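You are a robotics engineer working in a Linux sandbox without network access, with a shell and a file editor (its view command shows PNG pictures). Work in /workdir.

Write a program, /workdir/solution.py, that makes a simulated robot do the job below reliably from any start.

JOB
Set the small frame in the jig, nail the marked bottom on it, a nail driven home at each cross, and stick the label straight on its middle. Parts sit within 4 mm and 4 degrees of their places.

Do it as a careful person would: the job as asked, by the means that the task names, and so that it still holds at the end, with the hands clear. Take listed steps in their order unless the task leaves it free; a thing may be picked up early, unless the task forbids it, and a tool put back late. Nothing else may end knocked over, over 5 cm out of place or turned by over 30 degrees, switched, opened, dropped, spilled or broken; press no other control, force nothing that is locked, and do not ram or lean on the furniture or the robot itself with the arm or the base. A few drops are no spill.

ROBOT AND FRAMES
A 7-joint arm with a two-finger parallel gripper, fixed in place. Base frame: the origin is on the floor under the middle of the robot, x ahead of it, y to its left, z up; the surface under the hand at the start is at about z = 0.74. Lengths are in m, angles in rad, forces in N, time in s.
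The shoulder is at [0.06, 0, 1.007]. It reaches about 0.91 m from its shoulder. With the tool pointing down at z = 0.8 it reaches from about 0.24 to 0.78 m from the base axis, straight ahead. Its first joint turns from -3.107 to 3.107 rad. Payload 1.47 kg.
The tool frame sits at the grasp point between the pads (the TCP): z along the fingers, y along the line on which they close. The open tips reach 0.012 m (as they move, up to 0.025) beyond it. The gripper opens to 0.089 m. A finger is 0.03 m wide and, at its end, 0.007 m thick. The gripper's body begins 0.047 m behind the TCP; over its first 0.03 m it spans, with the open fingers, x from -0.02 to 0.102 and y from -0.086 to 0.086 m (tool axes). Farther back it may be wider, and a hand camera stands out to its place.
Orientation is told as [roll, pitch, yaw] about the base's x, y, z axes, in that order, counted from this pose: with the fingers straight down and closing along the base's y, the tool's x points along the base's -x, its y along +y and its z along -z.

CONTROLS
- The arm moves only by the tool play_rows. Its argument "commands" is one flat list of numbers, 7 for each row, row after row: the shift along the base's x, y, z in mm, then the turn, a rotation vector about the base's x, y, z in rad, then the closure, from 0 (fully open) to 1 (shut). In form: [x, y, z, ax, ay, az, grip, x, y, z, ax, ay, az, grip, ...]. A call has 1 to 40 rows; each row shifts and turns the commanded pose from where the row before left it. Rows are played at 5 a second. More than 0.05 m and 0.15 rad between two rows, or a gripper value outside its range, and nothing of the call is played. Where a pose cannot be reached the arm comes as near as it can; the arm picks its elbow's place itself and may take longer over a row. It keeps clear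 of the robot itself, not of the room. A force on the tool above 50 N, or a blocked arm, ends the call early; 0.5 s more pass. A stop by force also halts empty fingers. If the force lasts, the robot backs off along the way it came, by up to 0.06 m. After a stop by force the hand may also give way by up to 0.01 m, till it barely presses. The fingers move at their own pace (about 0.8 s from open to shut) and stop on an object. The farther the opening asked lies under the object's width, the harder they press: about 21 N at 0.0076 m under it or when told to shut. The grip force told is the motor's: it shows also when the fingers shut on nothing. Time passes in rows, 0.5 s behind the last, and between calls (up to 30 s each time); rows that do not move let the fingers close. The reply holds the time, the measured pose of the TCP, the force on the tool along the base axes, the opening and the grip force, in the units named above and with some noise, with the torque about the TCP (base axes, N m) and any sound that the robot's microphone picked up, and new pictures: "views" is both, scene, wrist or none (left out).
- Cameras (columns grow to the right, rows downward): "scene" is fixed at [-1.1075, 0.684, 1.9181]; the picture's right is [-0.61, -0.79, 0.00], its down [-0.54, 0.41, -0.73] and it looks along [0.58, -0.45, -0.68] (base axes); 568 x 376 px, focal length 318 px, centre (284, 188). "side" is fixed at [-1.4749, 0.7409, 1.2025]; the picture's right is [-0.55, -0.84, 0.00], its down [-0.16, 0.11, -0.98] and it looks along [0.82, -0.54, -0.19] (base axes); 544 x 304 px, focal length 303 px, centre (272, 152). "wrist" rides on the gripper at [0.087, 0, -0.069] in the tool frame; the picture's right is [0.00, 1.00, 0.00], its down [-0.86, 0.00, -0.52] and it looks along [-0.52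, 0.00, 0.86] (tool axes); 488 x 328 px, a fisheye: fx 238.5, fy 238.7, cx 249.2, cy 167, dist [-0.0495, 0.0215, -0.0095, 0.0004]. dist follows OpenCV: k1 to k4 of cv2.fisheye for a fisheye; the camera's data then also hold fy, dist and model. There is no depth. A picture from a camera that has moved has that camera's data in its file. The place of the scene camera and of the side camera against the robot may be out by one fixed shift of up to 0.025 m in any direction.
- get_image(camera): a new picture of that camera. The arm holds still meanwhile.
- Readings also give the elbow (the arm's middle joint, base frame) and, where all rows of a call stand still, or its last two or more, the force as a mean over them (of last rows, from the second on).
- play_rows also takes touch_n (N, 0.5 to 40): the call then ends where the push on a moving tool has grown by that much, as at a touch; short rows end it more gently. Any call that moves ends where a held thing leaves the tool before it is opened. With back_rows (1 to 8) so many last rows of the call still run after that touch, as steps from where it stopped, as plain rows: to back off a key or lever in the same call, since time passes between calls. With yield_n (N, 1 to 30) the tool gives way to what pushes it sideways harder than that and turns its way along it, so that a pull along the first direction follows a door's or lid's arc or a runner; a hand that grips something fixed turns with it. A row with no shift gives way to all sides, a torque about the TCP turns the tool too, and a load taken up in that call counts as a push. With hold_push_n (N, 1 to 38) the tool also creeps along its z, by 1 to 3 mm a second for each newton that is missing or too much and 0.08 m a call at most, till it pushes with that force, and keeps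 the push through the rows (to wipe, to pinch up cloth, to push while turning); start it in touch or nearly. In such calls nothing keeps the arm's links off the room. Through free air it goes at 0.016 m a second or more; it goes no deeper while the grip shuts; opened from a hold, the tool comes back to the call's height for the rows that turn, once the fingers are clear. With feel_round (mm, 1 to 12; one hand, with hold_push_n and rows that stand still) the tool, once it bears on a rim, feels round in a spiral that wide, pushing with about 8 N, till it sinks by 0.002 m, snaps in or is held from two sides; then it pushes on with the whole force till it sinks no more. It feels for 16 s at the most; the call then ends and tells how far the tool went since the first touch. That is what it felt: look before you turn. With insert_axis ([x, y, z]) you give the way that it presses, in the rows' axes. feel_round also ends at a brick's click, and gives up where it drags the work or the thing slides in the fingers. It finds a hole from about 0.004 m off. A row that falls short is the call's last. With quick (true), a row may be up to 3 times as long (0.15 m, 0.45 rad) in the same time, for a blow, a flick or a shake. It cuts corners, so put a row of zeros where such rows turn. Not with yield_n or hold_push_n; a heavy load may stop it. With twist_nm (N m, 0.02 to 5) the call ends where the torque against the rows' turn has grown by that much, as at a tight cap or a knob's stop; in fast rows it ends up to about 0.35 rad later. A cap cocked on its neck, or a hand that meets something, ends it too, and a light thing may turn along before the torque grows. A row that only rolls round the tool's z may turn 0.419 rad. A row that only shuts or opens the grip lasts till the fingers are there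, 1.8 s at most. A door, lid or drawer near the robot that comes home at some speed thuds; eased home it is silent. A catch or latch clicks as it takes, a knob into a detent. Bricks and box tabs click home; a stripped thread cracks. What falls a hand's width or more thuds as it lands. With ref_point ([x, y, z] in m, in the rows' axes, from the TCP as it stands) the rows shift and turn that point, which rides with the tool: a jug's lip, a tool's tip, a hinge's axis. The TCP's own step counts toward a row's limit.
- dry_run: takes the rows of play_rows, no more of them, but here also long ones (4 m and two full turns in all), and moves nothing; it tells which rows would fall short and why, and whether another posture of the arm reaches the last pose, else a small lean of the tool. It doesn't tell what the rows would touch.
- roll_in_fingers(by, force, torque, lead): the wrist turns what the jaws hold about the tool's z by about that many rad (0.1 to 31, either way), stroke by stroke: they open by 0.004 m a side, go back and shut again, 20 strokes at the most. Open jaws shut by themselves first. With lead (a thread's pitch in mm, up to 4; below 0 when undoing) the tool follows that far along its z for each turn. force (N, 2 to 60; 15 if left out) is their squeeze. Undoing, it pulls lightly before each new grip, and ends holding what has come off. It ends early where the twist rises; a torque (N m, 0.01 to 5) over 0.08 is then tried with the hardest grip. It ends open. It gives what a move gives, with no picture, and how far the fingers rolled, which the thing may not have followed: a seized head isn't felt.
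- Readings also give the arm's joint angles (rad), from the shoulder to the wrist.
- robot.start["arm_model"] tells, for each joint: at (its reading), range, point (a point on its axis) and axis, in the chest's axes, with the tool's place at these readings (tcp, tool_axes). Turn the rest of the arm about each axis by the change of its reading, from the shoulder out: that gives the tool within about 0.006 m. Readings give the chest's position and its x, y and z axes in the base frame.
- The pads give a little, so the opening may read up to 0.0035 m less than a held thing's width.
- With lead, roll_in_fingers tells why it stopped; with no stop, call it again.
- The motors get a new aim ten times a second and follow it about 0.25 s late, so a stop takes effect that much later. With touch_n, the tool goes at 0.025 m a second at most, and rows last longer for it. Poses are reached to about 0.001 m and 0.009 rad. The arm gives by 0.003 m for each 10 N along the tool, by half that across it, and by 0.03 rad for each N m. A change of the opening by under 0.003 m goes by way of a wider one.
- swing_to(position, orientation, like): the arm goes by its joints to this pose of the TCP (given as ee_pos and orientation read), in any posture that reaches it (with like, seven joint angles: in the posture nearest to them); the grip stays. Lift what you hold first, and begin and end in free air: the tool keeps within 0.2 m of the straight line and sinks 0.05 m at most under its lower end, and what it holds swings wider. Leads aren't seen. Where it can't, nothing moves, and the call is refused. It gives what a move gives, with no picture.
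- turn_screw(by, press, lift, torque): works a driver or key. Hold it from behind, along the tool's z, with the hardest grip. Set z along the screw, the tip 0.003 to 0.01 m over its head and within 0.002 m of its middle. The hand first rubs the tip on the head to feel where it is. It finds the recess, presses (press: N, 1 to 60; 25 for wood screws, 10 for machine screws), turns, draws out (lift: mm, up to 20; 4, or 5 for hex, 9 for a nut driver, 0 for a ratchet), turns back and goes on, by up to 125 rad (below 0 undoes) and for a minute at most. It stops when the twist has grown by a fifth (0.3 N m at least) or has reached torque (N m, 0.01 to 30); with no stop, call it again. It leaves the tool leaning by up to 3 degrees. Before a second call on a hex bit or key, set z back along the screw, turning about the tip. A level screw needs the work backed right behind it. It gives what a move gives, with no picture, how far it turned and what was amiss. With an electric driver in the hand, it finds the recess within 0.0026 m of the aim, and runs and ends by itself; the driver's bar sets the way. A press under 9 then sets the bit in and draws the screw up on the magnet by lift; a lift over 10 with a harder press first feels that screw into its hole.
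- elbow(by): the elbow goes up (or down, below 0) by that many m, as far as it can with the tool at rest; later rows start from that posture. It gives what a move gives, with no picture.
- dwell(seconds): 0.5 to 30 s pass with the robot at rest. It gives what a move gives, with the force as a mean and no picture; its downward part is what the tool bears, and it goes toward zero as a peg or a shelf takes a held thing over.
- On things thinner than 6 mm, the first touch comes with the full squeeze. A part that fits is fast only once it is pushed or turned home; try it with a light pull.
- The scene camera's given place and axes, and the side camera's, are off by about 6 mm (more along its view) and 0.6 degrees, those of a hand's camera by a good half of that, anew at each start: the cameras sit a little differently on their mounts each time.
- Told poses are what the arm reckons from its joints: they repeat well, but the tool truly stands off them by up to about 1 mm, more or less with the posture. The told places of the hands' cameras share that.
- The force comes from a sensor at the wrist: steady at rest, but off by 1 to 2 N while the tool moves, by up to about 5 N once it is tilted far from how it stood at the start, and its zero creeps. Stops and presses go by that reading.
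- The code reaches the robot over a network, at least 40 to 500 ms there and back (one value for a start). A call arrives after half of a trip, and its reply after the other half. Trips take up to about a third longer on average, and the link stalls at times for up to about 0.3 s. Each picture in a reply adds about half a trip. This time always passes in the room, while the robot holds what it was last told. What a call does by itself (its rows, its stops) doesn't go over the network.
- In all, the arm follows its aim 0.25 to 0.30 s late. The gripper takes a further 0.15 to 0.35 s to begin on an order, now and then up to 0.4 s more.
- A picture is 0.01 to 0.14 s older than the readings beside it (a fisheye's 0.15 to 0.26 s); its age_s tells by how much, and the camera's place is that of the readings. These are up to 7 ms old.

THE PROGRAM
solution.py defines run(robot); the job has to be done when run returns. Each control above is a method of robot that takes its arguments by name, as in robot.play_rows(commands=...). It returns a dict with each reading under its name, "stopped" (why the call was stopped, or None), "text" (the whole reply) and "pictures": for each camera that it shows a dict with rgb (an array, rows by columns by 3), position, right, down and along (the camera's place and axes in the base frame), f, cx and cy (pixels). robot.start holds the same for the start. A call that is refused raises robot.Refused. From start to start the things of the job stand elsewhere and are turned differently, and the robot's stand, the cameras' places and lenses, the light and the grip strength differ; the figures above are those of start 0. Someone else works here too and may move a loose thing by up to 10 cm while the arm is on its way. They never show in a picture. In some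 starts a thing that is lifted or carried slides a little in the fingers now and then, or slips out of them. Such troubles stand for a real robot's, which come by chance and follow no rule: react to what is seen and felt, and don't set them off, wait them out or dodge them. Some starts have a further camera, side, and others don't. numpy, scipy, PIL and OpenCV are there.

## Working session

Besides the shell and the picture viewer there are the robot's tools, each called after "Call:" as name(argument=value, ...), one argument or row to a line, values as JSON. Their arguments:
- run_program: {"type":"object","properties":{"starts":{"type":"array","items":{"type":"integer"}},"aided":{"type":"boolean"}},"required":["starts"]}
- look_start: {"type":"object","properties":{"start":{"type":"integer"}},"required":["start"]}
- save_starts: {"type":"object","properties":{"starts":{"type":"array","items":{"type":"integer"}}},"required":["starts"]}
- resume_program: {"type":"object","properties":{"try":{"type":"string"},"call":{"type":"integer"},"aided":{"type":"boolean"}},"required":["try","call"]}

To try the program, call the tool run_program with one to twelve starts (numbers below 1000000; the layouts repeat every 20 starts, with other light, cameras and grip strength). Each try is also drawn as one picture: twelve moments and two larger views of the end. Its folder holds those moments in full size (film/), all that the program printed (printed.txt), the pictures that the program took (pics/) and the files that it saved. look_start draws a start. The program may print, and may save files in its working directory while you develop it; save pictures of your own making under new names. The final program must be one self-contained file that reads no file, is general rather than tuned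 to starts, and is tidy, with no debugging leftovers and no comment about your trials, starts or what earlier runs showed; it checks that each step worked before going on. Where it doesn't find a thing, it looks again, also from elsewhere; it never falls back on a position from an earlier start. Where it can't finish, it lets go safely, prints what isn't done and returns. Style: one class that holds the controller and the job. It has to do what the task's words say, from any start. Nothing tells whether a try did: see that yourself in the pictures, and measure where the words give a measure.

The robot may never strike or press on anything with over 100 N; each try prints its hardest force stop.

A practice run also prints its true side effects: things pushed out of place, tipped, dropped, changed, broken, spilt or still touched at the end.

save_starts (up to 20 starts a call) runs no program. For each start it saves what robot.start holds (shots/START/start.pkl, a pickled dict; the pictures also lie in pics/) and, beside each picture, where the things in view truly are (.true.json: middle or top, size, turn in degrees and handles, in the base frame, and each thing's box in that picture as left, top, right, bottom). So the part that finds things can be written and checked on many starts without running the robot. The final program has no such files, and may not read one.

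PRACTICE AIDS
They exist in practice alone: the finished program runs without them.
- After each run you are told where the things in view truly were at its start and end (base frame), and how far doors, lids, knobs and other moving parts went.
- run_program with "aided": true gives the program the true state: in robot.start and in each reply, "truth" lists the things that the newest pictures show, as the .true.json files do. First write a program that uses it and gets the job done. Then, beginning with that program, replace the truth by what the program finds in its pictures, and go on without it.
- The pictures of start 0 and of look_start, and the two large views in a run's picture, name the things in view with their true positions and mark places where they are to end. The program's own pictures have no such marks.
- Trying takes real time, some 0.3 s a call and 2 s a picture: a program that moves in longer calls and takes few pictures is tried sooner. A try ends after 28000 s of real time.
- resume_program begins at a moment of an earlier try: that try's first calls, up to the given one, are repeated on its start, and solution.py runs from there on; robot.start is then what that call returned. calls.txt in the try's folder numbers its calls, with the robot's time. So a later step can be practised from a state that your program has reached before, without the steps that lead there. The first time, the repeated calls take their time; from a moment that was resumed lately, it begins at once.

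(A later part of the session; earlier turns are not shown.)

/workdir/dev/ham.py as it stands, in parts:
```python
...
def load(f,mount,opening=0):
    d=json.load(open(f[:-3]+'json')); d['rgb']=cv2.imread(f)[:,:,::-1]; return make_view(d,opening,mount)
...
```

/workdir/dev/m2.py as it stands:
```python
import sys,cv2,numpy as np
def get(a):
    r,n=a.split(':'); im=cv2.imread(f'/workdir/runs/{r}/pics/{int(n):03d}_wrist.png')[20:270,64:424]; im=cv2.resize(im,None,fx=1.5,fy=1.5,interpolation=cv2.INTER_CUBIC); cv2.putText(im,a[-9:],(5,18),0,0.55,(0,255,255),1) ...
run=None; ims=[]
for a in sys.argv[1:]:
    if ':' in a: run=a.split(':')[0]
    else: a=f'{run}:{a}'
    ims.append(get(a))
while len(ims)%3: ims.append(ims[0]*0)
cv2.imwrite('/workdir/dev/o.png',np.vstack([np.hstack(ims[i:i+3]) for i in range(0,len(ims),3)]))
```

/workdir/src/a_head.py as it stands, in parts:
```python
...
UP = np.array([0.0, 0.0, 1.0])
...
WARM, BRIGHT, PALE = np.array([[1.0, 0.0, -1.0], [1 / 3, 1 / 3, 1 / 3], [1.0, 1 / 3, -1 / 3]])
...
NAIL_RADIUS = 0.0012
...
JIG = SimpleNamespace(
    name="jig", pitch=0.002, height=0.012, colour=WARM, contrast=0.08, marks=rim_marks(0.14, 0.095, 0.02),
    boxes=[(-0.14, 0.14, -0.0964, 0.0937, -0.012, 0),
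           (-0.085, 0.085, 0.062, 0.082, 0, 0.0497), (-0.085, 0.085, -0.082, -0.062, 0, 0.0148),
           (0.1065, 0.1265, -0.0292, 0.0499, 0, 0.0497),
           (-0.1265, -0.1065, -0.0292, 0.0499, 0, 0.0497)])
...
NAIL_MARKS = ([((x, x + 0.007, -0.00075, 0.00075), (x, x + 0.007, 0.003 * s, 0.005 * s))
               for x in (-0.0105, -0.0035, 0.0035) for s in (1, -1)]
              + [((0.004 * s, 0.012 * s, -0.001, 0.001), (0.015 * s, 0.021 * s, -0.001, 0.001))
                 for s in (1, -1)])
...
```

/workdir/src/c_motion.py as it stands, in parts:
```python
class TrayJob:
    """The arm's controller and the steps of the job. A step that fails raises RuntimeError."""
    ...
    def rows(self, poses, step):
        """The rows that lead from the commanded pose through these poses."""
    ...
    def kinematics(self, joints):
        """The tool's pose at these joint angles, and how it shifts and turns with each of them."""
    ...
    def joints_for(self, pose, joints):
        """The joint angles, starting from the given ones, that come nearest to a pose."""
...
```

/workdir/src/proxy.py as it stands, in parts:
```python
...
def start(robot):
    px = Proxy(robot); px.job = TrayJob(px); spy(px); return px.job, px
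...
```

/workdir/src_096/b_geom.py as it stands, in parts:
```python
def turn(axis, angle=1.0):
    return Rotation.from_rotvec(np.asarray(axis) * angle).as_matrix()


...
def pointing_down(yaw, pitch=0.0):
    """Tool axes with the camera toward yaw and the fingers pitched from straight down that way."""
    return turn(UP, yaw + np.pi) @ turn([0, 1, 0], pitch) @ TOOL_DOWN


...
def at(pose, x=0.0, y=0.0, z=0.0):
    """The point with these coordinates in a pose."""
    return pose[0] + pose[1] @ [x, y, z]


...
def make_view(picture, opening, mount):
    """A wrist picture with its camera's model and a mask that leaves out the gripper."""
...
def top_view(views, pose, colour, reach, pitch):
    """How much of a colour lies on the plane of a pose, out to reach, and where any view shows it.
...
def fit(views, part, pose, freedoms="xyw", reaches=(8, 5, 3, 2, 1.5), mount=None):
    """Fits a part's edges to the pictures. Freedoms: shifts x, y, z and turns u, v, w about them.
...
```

View /workdir/dev/o.png

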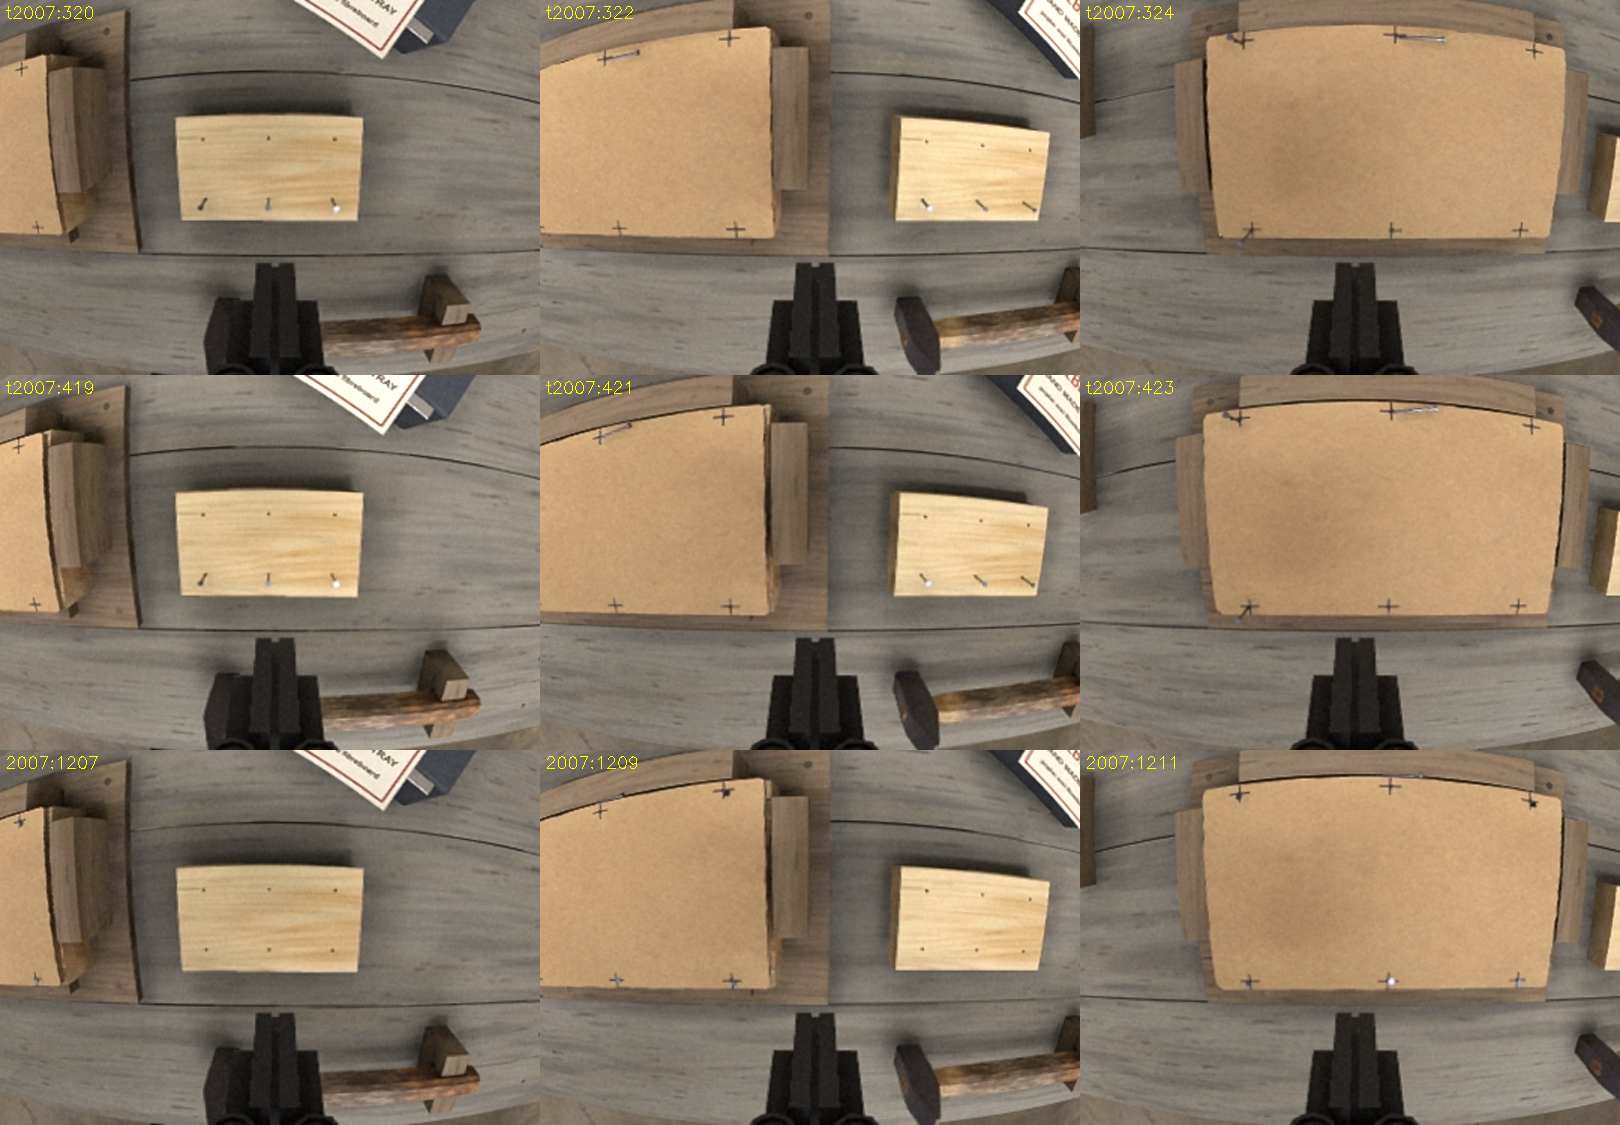

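```bash
cd /workdir; python3 dev/m2.py 101_start2010:413 415 417 437 439 441 462 464 467 534 536 538 921 923 925; sed -n '/^2[0-9][0-9] /p;/^3[0-4][0-9] /p' runs/101_start2007/calls.txt | awk '{printf "%s:%s%s ", $1,$2,($4=="get_image"?"*":"")}'
```

```text
200:310.6 201:311.8 202:313.0 203:314.2 204:315.4 205:316.6 206:317.8 207:319.0 208:320.2 209:321.4 210:323.2 211:324.4 212:325.6 213:326.8 214:328.4 215:329.4 216:331.0 217:331.8 218:332.8 219:336.0 220:336.1* 221:337.7 222:338.9 223:340.1 224:341.1 225:342.9 226:345.7 227:346.9 228:350.0 229:351.0 230:352.2 231:353.4 232:354.6 233:355.8 234:356.9 235:358.1 236:359.4 237:360.6 238:361.7 239:362.9 240:364.1 241:365.3 242:366.5 243:367.7 244:368.9 245:370.1 246:371.3 247:372.5 248:373.7 249:374.9 250:376.1 251:377.3 252:379.1 253:380.3 254:381.5 255:382.7 256:384.4 257:385.4 258:386.4 259:387.6 260:388.6 261:390.4 262:391.6 263:392.8 264:394.0 265:395.4 266:396.4 267:398.0 268:399.4 269:400.4 270:404.3 271:404.4* 272:408.0 273:408.1* 274:410.5 275:410.6* 276:411.5 277:412.6 278:416.0 279:416.0* 280:418.0 281:418.1* 282:420.3 283:420.4* 284:425.5 285:426.5 286:430.3 287:432.3 288:433.5 289:435.6 290:436.6 291:437.8 292:439.0 293:440.2 294:441.5 295:442.5 296:444.3 297:446.3 298:447.5 299:449.6 300:450.6 301:451.9 302:452.9 303:453.9 304:459.9 305:461.1 306:462.9 307:464.1 308:465.1 309:466.3 310:468.9 311:472.9 312:473.7 313:475.9 314:477.1 315:480.7 316:481.7 317:482.9 318:484.1 319:485.3 320:486.6 321:487.8 322:488.9 323:490.2 324:491.4 325:492.5 326:493.7 327:494.9 328:496.1 329:497.3 330:498.5 331:499.7 332:500.9 333:502.1 334:503.3 335:504.5 336:505.7 337:506.9 338:508.1 339:509.3 340:510.5 341:511.7 342:512.9 343:514.1 344:515.3 345:516.5 346:517.7 347:519.5 348:520.7 349:522.0 
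```

View /workdir/dev/o.png

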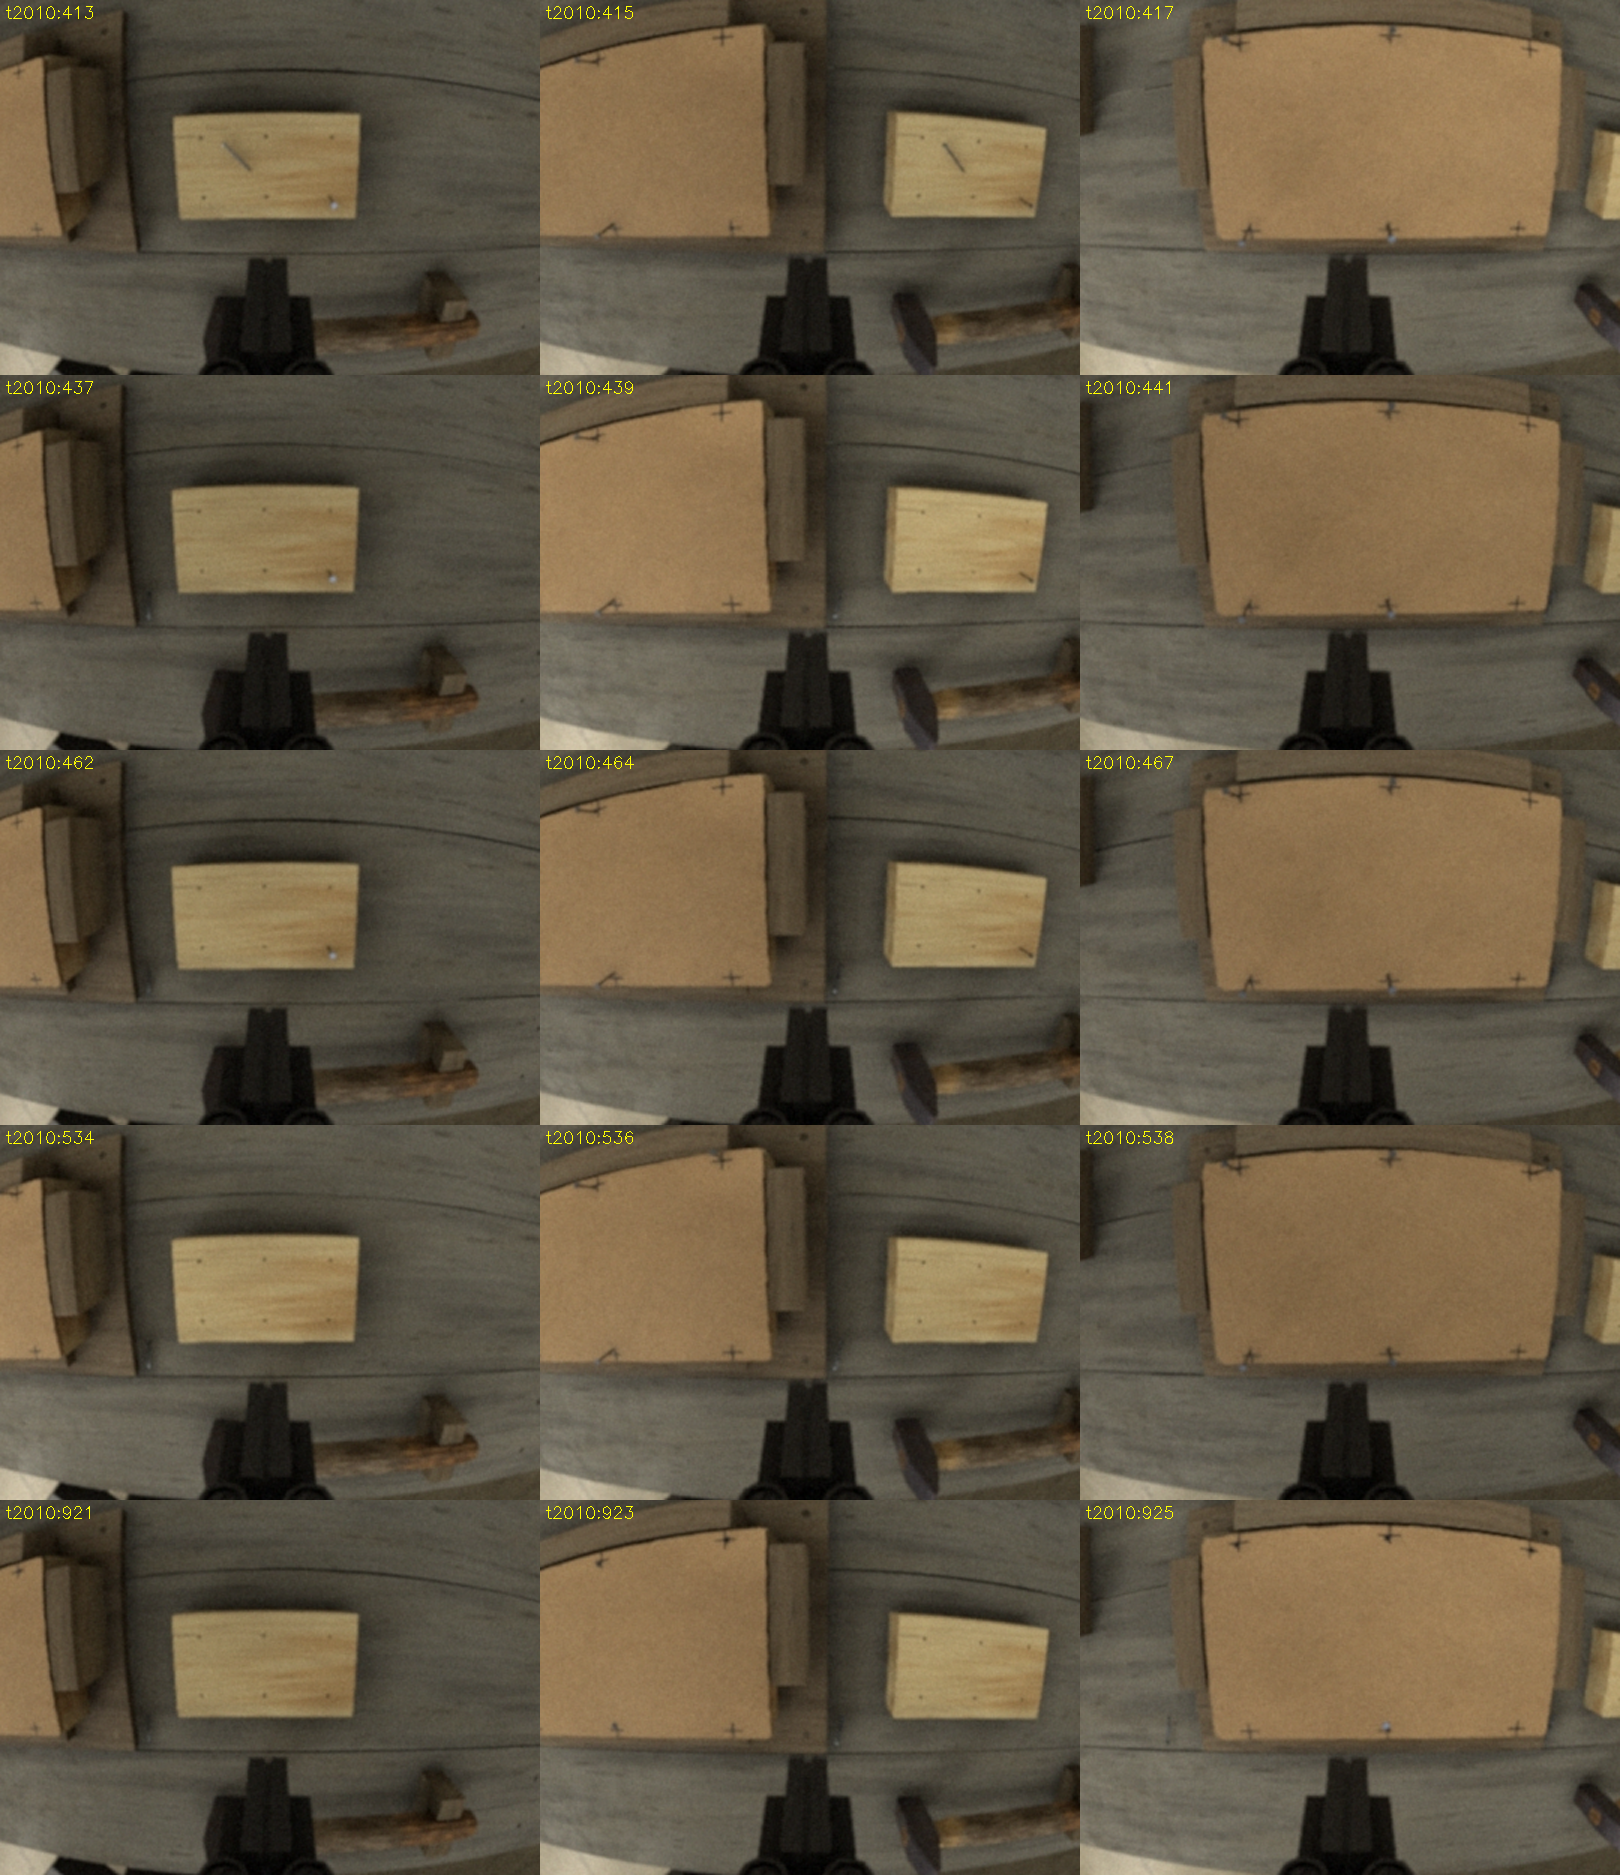

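```bash
cd /workdir; python3 dev/m2.py 101_start2010:796 819 836 101_start2009:797 801 891 101_start2004:180 204 209; sed -n '/^7[4-9][0-9] /p;/^8[0-9][0-9] /p' runs/101_start2009/calls.txt | awk '{printf "%s:%s%s ", $1,$2,($4=="get_image"?"*":"")}'; echo;  sed -n '/^7[4-9][0-9] /p;/^8[0-9][0-9] /p' runs/101_start2008/calls.txt | awk '$4=="get_image"{printf "%s:%s%s ", $1,$2,($4=="get_image"?"*":"")}'; ls runs/101_start2009/film
```

```text
740:1032.3 741:1033.3 742:1036.1 743:1036.2* 744:1037.8 745:1039.6 746:1041.4 747:1042.6 748:1044.0 749:1045.0 750:1047.8 751:1049.3 752:1051.0 753:1052.6 754:1054.2 755:1055.8 756:1057.3 757:1059.0 758:1060.5 759:1062.2 760:1063.8 761:1065.3 762:1066.9 763:1068.5 764:1070.1 765:1071.7 766:1073.3 767:1074.9 768:1076.5 769:1078.1 770:1079.7 771:1081.3 772:1082.9 773:1084.5 774:1086.1 775:1088.3 776:1091.3 777:1092.5 778:1100.5 779:1101.7 780:1102.7 781:1104.3 782:1106.0 783:1107.0 784:1108.3 785:1109.5 786:1110.7 787:1112.1 788:1113.3 789:1114.4 790:1117.8 791:1119.5 792:1121.0 793:1122.0 794:1123.3 795:1125.0 796:1126.0 797:1127.1 798:1128.5 799:1130.1 800:1131.1 801:1132.3 802:1133.7 803:1135.3 804:1136.3 805:1137.5 806:1139.3 807:1140.9 808:1141.9 809:1143.1 810:1144.5 811:1146.1 812:1147.1 813:1148.3 814:1149.5 815:1151.1 816:1152.1 817:1153.2 818:1155.5 819:1157.0 820:1158.0 821:1159.2 822:1160.4 823:1162.0 824:1163.0 825:1164.2 826:1165.6 827:1167.2 828:1168.2 829:1169.4 830:1173.4 831:1173.5* 832:1175.3 833:1175.4* 834:1176.7 835:1177.8 836:1179.4 
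815:1198.0* 817:1200.0* 00_0s.png
01_39s.png
02_93s.png
03_130s.png
04_185s.png
05_286s.png
06_393s.png
07_599s.png
08_700s.png
09_820s.png
10_1010s.png
11_1179s.png
```

View /workdir/dev/o.png

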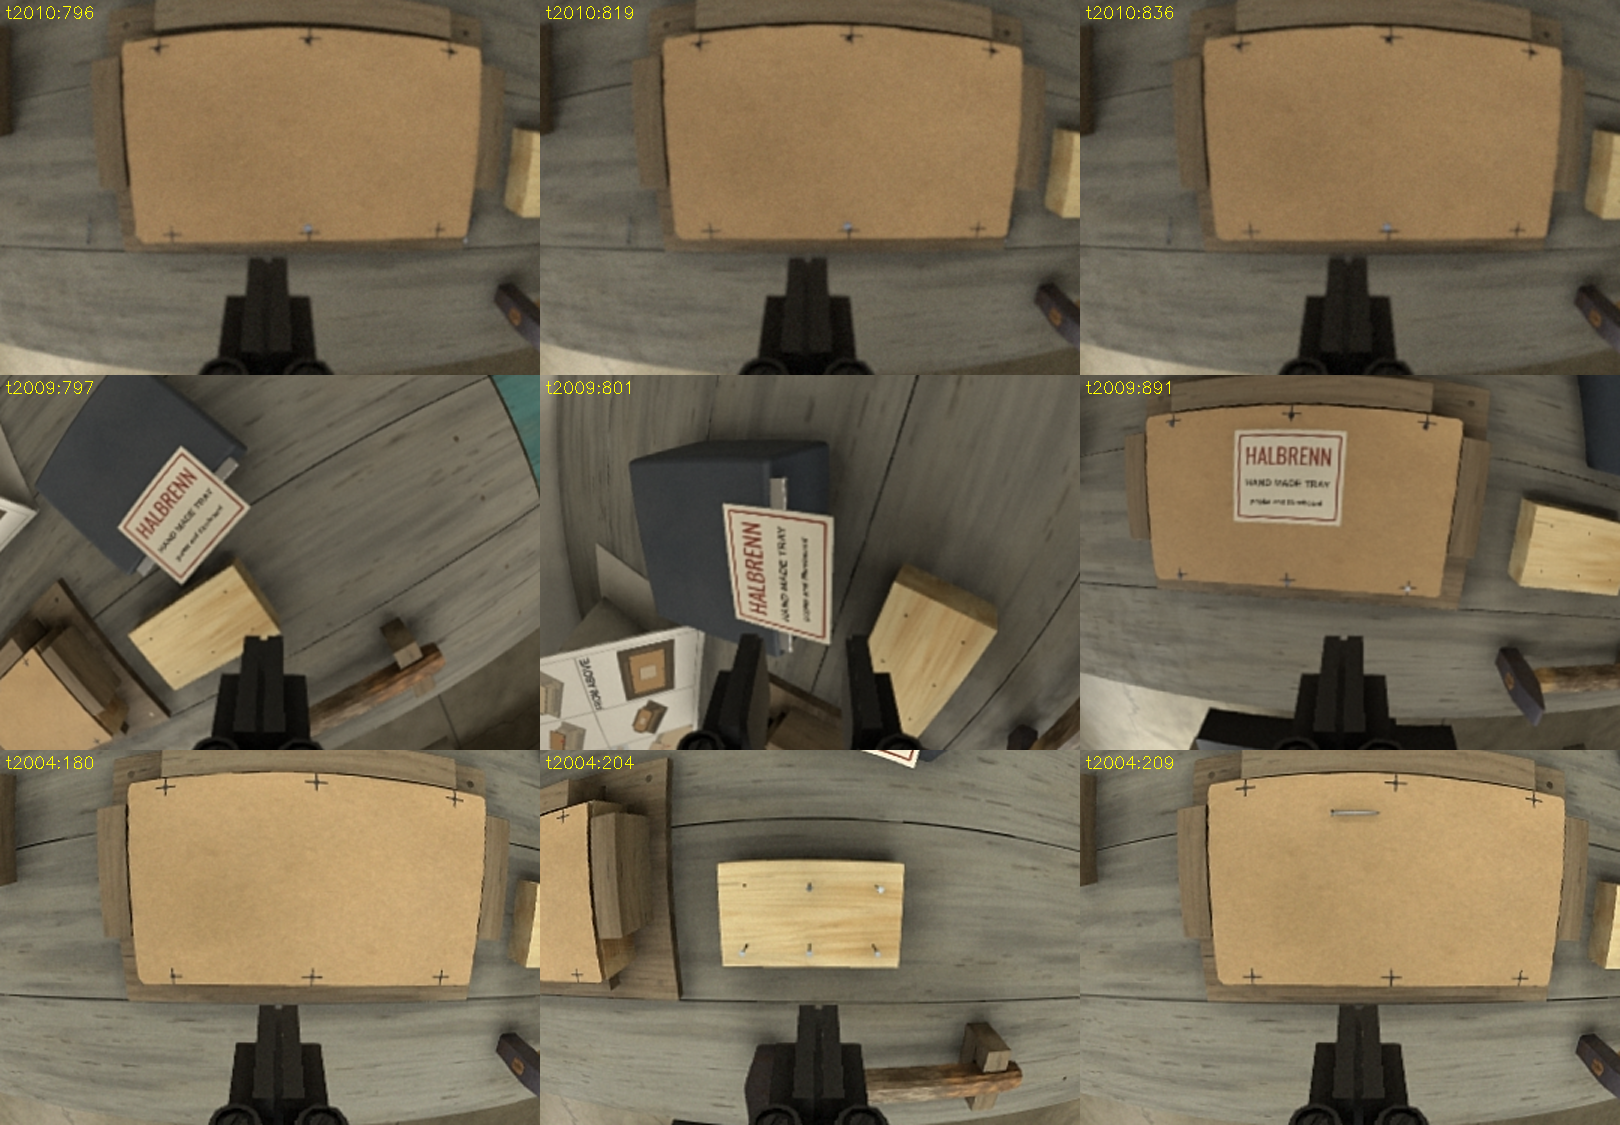

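```bash
cd /workdir; python3 - <<'E'
import glob,re,os,cv2,numpy as np
ims=[]
for s in range(1030,1042):
    run=f'097_start{s}'; L=open(f'runs/{run}/log.txt').read().split('\n')
    gi=[l for l in L if 'get_image' in l or re.match('RES (start_nail|lift_by|regrip|peel_l|lay_l|press_l)',l)]
    fs=sorted([f for f in glob.glob(f'runs/{run}/pics/*_wrist.png') if not f.endswith('/000_wrist.png')],key=lambda f:int(os.path.basename(f).split('_')[0]))
    n=sum(' peel_label<' in l for l in L)
    r=[l for l in L if l.startswith('RES press_label')]
    print(s,len(fs),len(gi),n,r and r[0][20:130])
    for f,l in zip(fs,gi):
        if l.startswith('RES peel') and len(ims)<6: ims.append(cv2.resize(cv2.imread(f)[100:300,130:370],None,fx=2.2,fy=2.2,interpolation=cv2.INTER_CUBIC))
cv2.imwrite('dev/o.png',np.vstack([np.hstack(ims[:3]),np.hstack(ims[3:6])]))
for s in range(2000,2012):
    c=[l.split() for l in open(f'runs/101_start{s}/calls.txt')]; t=np.array([float(x[1]) for x in c]); im=[i for i,x in enumerate(c) if x[3]=='get_image']
    print(s, ' '.join(f'{d:.1f}' for d in np.diff(t[im[-3]:im[-2]])[6:-38]) if im[-2]-im[-3]>40 else '')
E
grep -A40 -m1 " peel_label<" runs/097_start1031/log.txt | cut -c1-90 | grep -v "fit\|get_im"
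```

```text
1030 56 55 26  | marked bottom (1.3,0.0,801.0) y-0 t0 | paper label (1.3,0.0,804.0) y-0 t0
1031 57 56 27  | marked bottom (-0.2,0.0,801.0) y-0 t0 | paper label (-0.2,0.0,804.0) y-0 t0
1032 57 56 31  | marked bottom (-1.0,0.2,801.0) y0 t0 | paper label (-1.8,0.9,804.0) y0 t0
1033 59 58 29  | marked bottom (1.9,-1.0,801.0) y0 t0 | paper label (1.2,-0.3,804.0) y-1 t0
1034 77 76 26  | marked bottom (1.9,0.5,801.0) y0 t0 | paper label (1.2,1.2,804.0) y0 t0
1035 64 63 36  | marked bottom (1.6,0.9,801.0) y-0 t0 | paper label (0.6,-0.1,804.0) y-0 t0
1036 56 55 34  | marked bottom (2.1,-0.6,801.0) y-0 t0 | paper label (1.4,0.1,804.0) y-0 t0
1037 56 55 32  | marked bottom (0.6,0.6,801.0) y0 t0 | paper label (-1.5,1.3,804.0) y0 t0
1038 57 56 30  | marked bottom (0.4,-0.6,801.0) y0 t0 | paper label (0.4,-0.6,804.0) y4 t0
1039 56 55 33  | marked bottom (0.4,-1.9,801.0) y1 t0 | paper label (0.4,-1.9,804.0) y1 t0
1040 109 109 0 []
1041 57 56 25  | marked bottom (1.2,0.4,801.0) y-0 t0 | paper label (2.6,1.8,804.0) y-0 t0
2000 3.1 1.8 1.9 1.8 1.9 1.8 1.9 1.8 1.9 1.8 1.8 1.9 1.8 1.9 1.8 1.9 2.4 3.3 1.5 8.2 1.4 1.3 1.8 2.2 1.2 1.7 1.4 1.5 1.7 1.4 1.2 3.7 2.1 1.6
2001 3.1 1.8 1.8 1.9 1.8 1.8 1.9 1.8 1.9 1.8 1.8 1.9 1.8 1.9 1.9 1.8 1.9 1.8 1.9 1.8 1.8 2.5 3.4 1.4 8.3 2.3 1.3 1.9 2.0 1.2 1.7 1.4 1.4 1.9 1.4 1.2 3.7 2.0 1.6
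2002 2.8 1.6 1.6 1.6 1.7 1.6 1.6 1.6 1.6 1.6 1.6 1.7 1.6 1.6 1.6 1.6 1.7 1.6 1.6 1.6 1.6 1.6 2.3 3.0 1.2 8.1 1.4 1.0 1.6 2.0 1.0 1.5 1.2 1.2 1.4 1.4 1.1 3.4 1.8 1.5
2003 3.0 1.8 1.8 1.8 1.7 1.8 1.8 1.8 1.8 1.8 1.8 1.8 1.8 1.8 1.8 1.8 1.8 1.8 1.8 1.7 1.8 1.8 1.8 1.9 1.8 1.8 1.8 1.8 2.4 3.2 1.4 8.2 1.4 1.2 1.8 1.8 1.2 1.6 1.4 1.4 1.6 1.4 1.1 3.7 2.0 1.6
2004 
2005 3.2 2.0 2.0 2.0 2.0 2.0 2.0 2.0 2.0 2.0 2.0 2.1 2.0 2.0 2.0 2.0 2.0 2.0 2.6 3.4 1.6 8.4 1.6 1.4 2.0 2.2 1.4 1.8 1.6 1.6 1.8 1.6 1.4 3.8 2.3 1.5
2006 3.0 1.7 1.7 1.7 1.8 1.7 1.7 1.8 1.7 1.8 2.5 2.5 1.8 1.8 1.7 1.8 2.3 3.0 1.3 8.2 1.3 1.1 1.8 1.9 1.2 1.5 1.3 1.4 1.5 1.3 1.1 3.6 1.9 1.3
2007 
2008 3.0 1.6 1.7 1.6 1.7 1.6 1.7 1.6 1.7 1.6 1.6 1.7 1.6 1.7 1.6 1.7 1.6 1.7 1.6 1.7 1.6 1.7 1.6 1.7 1.6 1.7 1.6 1.7 1.6 1.6 1.7 1.6 1.7 2.2 2.7 1.3 8.0 2.0 1.1 1.6 1.9 1.0 1.5 1.2 1.3 1.4 1.3 1.0 3.5 1.8 1.3
2009 2.8 1.5 1.7 1.6 1.6 1.6 1.5 1.7 1.5 1.7 1.6 1.5 1.6 1.6 1.6 1.6 1.6 1.6 1.6 1.6 1.6 1.6 1.6 1.6 1.6 2.2 3.0 1.2 8.0 1.2 1.0 1.6 1.7 1.0 1.3 1.2 1.2 1.4 1.2 1.1 3.4 1.7 1.5
2010 
2011 1.6 1.2 3.0 1.8 1.8 1.8 1.8 1.8 1.8 1.7 1.8 1.8 1.9 1.7 1.8 1.9 1.8 1.8 1.8 1.8 2.4 3.1 1.4 8.1 1.4 1.2 1.8 1.9 1.2 1.4 1.4 1.4 1.6 1.4 1.2 3.5 4.6 1.6
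751 peel_label<stick_label t1065 T(328.3,50.5,953.6) F(-0.1,0.2,0.1) w26.0 g0
752 peel_label<stick_label t1066 T(328.3,50.5,953.6) F(-0.1,0.1,0.1) w26.0 g0
753 peel_label<stick_label t1070 T(272.5,73.6,893.7) F(-0.2,0.4,0.1) w26.0 g0
755 peel_label<stick_label t1072 T(266.1,61.2,871.3) F(-0.4,0.5,1.0) w26.0 g0
756 peel_label<stick_label t1074 T(266.1,61.5,832.0) F(0.0,0.4,0.7) w26.0 g0
757 peel_label<stick_label t1075 T(264.9,60.4,830.8) F(0.1,0.4,0.7) w26.0 g0
758 peel_label<stick_label t1076 T(278.6,87.0,831.3) F(-0.5,0.4,0.7) w26.0 g0
759 peel_label<stick_label t1078 T(278.5,86.9,831.3) F(-0.4,0.4,0.8) w26.0 g0
760 peel_label<stick_label t1079 T(278.8,87.7,831.8) F(0.0,0.2,2.1) w0.4 g24
761 peel_label<stick_label t1080 T(278.8,87.7,831.8) F(0.7,0.5,3.6) w0.4 g24
762 peel_label<stick_label t1083 T(284.7,99.3,844.2) F(-0.4,0.5,3.1) w0.4 g24
763 peel_label<stick_label t1084 T(284.7,99.4,844.2) F(-2.0,0.7,1.3) w0.4 g24
764 peel_label<stick_label t1086 T(284.7,99.5,844.2) F(-2.8,0.5,0.7) w0.4 g24
765 peel_label<stick_label t1088 T(284.7,99.3,844.1) F(-1.1,2.6,-2.5) w0.4 g24
766 peel_label<stick_label t1089 T(284.7,99.3,844.1) F(-0.6,3.9,-4.2) w0.4 g23
767 peel_label<stick_label t1091 T(284.7,99.3,844.2) F(-0.5,3.9,-4.3) w0.4 g24
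768 peel_label<stick_label t1093 T(284.7,99.3,844.3) F(-0.2,4.7,-6.1) w0.4 g24
769 peel_label<stick_label t1094 T(284.6,99.3,844.3) F(-0.4,4.6,-6.1) w0.4 g24
770 peel_label<stick_label t1096 T(284.6,99.2,844.4) F(-0.4,4.4,-6.1) w0.4 g24
771 peel_label<stick_label t1098 T(284.6,99.2,844.5) F(-0.7,3.8,-4.5) w0.4 g23
772 peel_label<stick_label t1099 T(284.5,99.2,844.5) F(-0.6,3.7,-4.2) w0.4 g24
773 peel_label<stick_label t1101 T(284.5,99.2,844.6) F(-0.3,4.3,-6.2) w0.4 g24
774 peel_label<stick_label t1102 T(284.2,98.0,847.9) F(-0.3,0.1,0.5) w0.4 g23
775 peel_label<stick_label t1104 T(284.2,98.0,847.9) F(-0.3,0.1,0.6) w0.4 g23
776 peel_label<stick_label t1106 T(284.2,98.0,848.6) F(-0.2,0.1,0.5) w0.4 g23
777 peel_label<stick_label t1107 T(283.4,96.8,849.6) F(-0.2,0.2,0.5) w0.4 g24
778 peel_label<stick_label t1110 T(270.1,70.6,889.7) F(-0.3,-0.0,0.5) w0.4 g23
779 lab<stick_label t1110 T(270.1,70.5,889.6) F(-0.2,0.2,0.4) w0.4 g23
RES peel_label 1 | marked bottom (0.8,0.0,801.0) y-0 t0 | paper label (279.9,90.6,855.0) y
780 lay_label<stick_label t1113 T(0.7,-0.9,880.7) F(-0.8,0.8,-0.6) w0.4 g23
781 lay_label<stick_label t1114 T(0.8,-0.6,877.1) F(-0.4,0.6,0.3) w0.4 g24
782 lay_label<stick_label t1122 T(1.6,-6.8,837.0) F(-0.1,0.3,0.4) w0.4 g24
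783 lab<stick_label t1123 T(1.5,-6.8,837.0) F(-0.0,0.5,0.2) w0.4 g23
RES lay_label None | marked bottom (-0.2,0.0,801.0) y-0 t0 | paper label (-0.2,10.0,815.0)
784 release_label<stick_label t1124 T(1.5,-6.9,836.9) F(-0.4,0.3,-0.1) w4.8 g0 q[ 0.88  0.
785 release_label<stick_label t1126 T(1.5,-6.8,837.0) F(-0.4,0.1,-0.0) w4.8 g0
786 touch<release_label t1127 T(1.3,-6.6,830.4) F(-0.6,0.2,0.7) w4.8 g0 q[ 0.87  0.81 -0.9
787 touch<release_label t1128 T(1.3,-6.6,830.4) F(-0.4,0.2,0.5) w4.8 g0
788 release_label<stick_label t1130 T(1.4,-6.6,830.0) F(-0.8,1.4,11.1) w4.8 g0
```

View /workdir/dev/o.png

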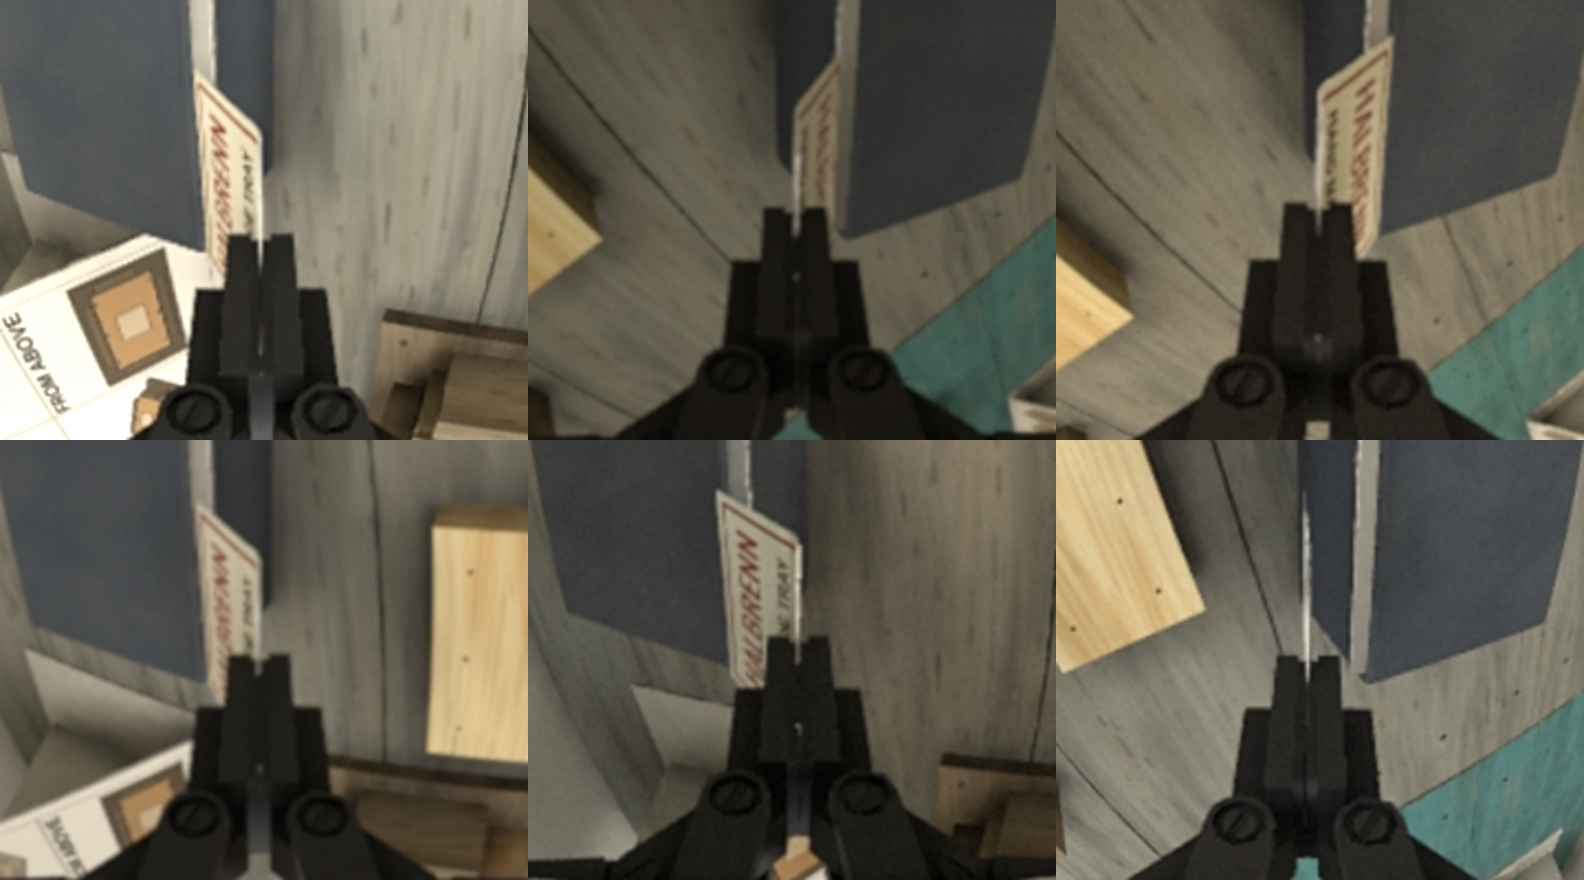

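```bash
cd /workdir; cat > dev/rp.py <<'E'
import json,glob,os,time,pickle,sys
exec(''.join(open(f'/workdir/src/{f}').read() for f in ('a_head.py','b_geom.py','c_motion.py','d_parts.py','e_nails.py')))
np.set_printoptions(precision=1,suppress=True,linewidth=170)
def ld(run,n,mount,opening=0):
    f=f'/workdir/runs/{run}/pics/{n:03d}_wrist'; p=json.load(open(f+'.json')); p['rgb']=cv2.imread(f+'.png')[...,::-1]; return make_view(p,opening,mount)
def nums(run): return sorted(int(os.path.basename(f).split('_')[0]) for f in glob.glob(f'/workdir/runs/{run}/pics/*_wrist.png'))
def setup(run,xy,yaw,tidy):
    job=TrayJob.__new__(TrayJob); N=nums(run); job.shoulder=np.array([0.06,0,1.007])
    job.jig,sh,job.mount=fit([ld(run,n,np.zeros(6)) for n in N[2:11]],JIG,(np.r_[xy,0.752],turn(UP,np.radians(yaw))),'xyzw',(10,8,6,4,3,2,1.5),np.zeros(6))
    job.bottom=(at(job.jig,0,0,0.052),job.jig[1]); job.block=(at(job.jig,0.2453,-0.025,0.018),job.jig[1]); job.hammer=(at(job.jig,0.209,-0.1495,0.036),job.jig[1])
    job.holes=[]; job.nails={}; job.tidy_views=[ld(run,n,job.mount) for n in tidy]; return job
if __name__=='__main__':
    run='101_start2010'; job=setup(run,(0.36,0.387),-45,(164,166,168)); rows=[]
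    for S in ((437,439,441),(921,923,925)):
        views=[ld(run,n,job.mount) for n in S]; row=[]
        for v,b in zip(views,job.tidy_views): v.before=b
        for c in ((0.15,-0.08),(-0.16,-0.07)):
            for col in (-WARM,-BRIGHT,BRIGHT):
                pose=(at(job.jig,*c,-0.012+NAIL_RADIUS),job.jig[1]); im=top_view(views,pose,col,0.05,0.0005)[0][::-1]
                m=SimpleNamespace(pitch=0.0005,colour=col,contrast=0.005,marks=NAIL_MARKS)
                row.append(np.clip(im*255/0.15,0,255).astype(np.uint8))
        rows.append(np.hstack(row))
    cv2.imwrite('/workdir/dev/o.png',cv2.resize(np.vstack(rows),None,fx=1.3,fy=1.3))
    s=pickle.load(open('/workdir/shots/0/start.pkl','rb')); job.model={k:np.array(v) for k,v in s['arm_model'].items()}; job.chest=np.array(s['chest position']); print(job.model['range'].T)
    for yaw in (-45,45,135):
        for q0 in ([0.8,0.5,0,1.5,0,1,0],[-2.2,-0.85,2.45,1.6,0.6,0.96,0.9]):
            pose=(np.array([0.478,0.464,0.835]),pointing_down(np.radians(yaw))); q=job.joints_for(pose,np.array(q0,float)); print(yaw,np.round(q,2).tolist(),np.linalg.norm(job.kinematics(q)[0][0]-pose[0]))
E
python3 dev/rp.py; grep -h "set_tips_down.*q\[" runs/100_*/log.txt | sed 's/.*T(/(/; s/F(.*q\[/[/; s/\].*//' | awk 'NR%6==0' | head -24
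```

```text
[[-3.1 -2.  -3.1 -0.1 -3.1 -1.7 -3.1]
 [ 3.1  2.1  3.1  3.2  3.1  3.1  3.1]]
-45 [1.03, 0.67, -0.25, 1.5, 0.19, 1.0, 1.51] 2.0479277433571333e-05
-45 [-1.8, -0.78, 2.46, 1.48, 0.53, 1.07, 1.32] 0.0008008347494937604
45 [0.83, 0.66, 0.01, 1.5, -0.0, 0.98, 0.05] 0.00017967733450347559
45 [-2.01, -0.69, 2.75, 1.49, 0.29, 1.01, -0.12] 1.19736293050114e-05
135 [0.64, 0.67, 0.26, 1.5, -0.19, 1.0, -1.41] 3.67656092360599e-06
135 [-1.49, -1.46, 1.5, 1.41, 1.47, 1.66, 3.05] 0.0002449183251909535
(166.5,-63.5,766.2) [-1.34 -0.83  1.87  2.29  1.09  0.91  0.58
(176.0,27.7,767.2) [-1.96 -0.87  2.3   1.69  0.78  0.95 -0.75
(167.9,-60.7,768.0) [-1.89 -0.76  2.29  1.88  0.74  0.86  0.8 
(174.0,46.7,765.6) [ 0.37  0.69  0.36  1.73 -0.33  0.79  1.68
(234.9,28.4,765.9) [-2.23 -0.68  2.55  1.84  0.51  0.78 -0.74
(259.7,80.9,779.6) [-2.26 -0.84  2.48  1.55  0.59  0.95  0.97
(265.9,102.6,840.3) [ 0.36  1.11  0.35  0.73 -0.33  1.31  0.3 
(299.3,91.6,840.3) [ 0.34  1.12  0.29  0.71 -0.27  1.31  0.43
(272.8,99.3,840.4) [ 0.37  1.12  0.32  0.71 -0.29  1.32  0.35
(184.8,54.2,765.1) [-0.46  0.52  0.35  2.   -0.29  0.66  0.55
(164.3,67.3,767.6) [-2.24 -0.94  1.93  2.06  1.1   1.01  0.68
(174.4,28.0,767.1) [-1.64 -0.84  2.1   1.95  0.94  0.93 -0.82
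(251.0,58.1,765.1) [-0.39  0.41  0.12  2.15 -0.08  0.58 -0.31
(181.5,-75.9,767.9) [ 0.3   0.48  0.36  2.06 -0.27  0.64  0.05
```

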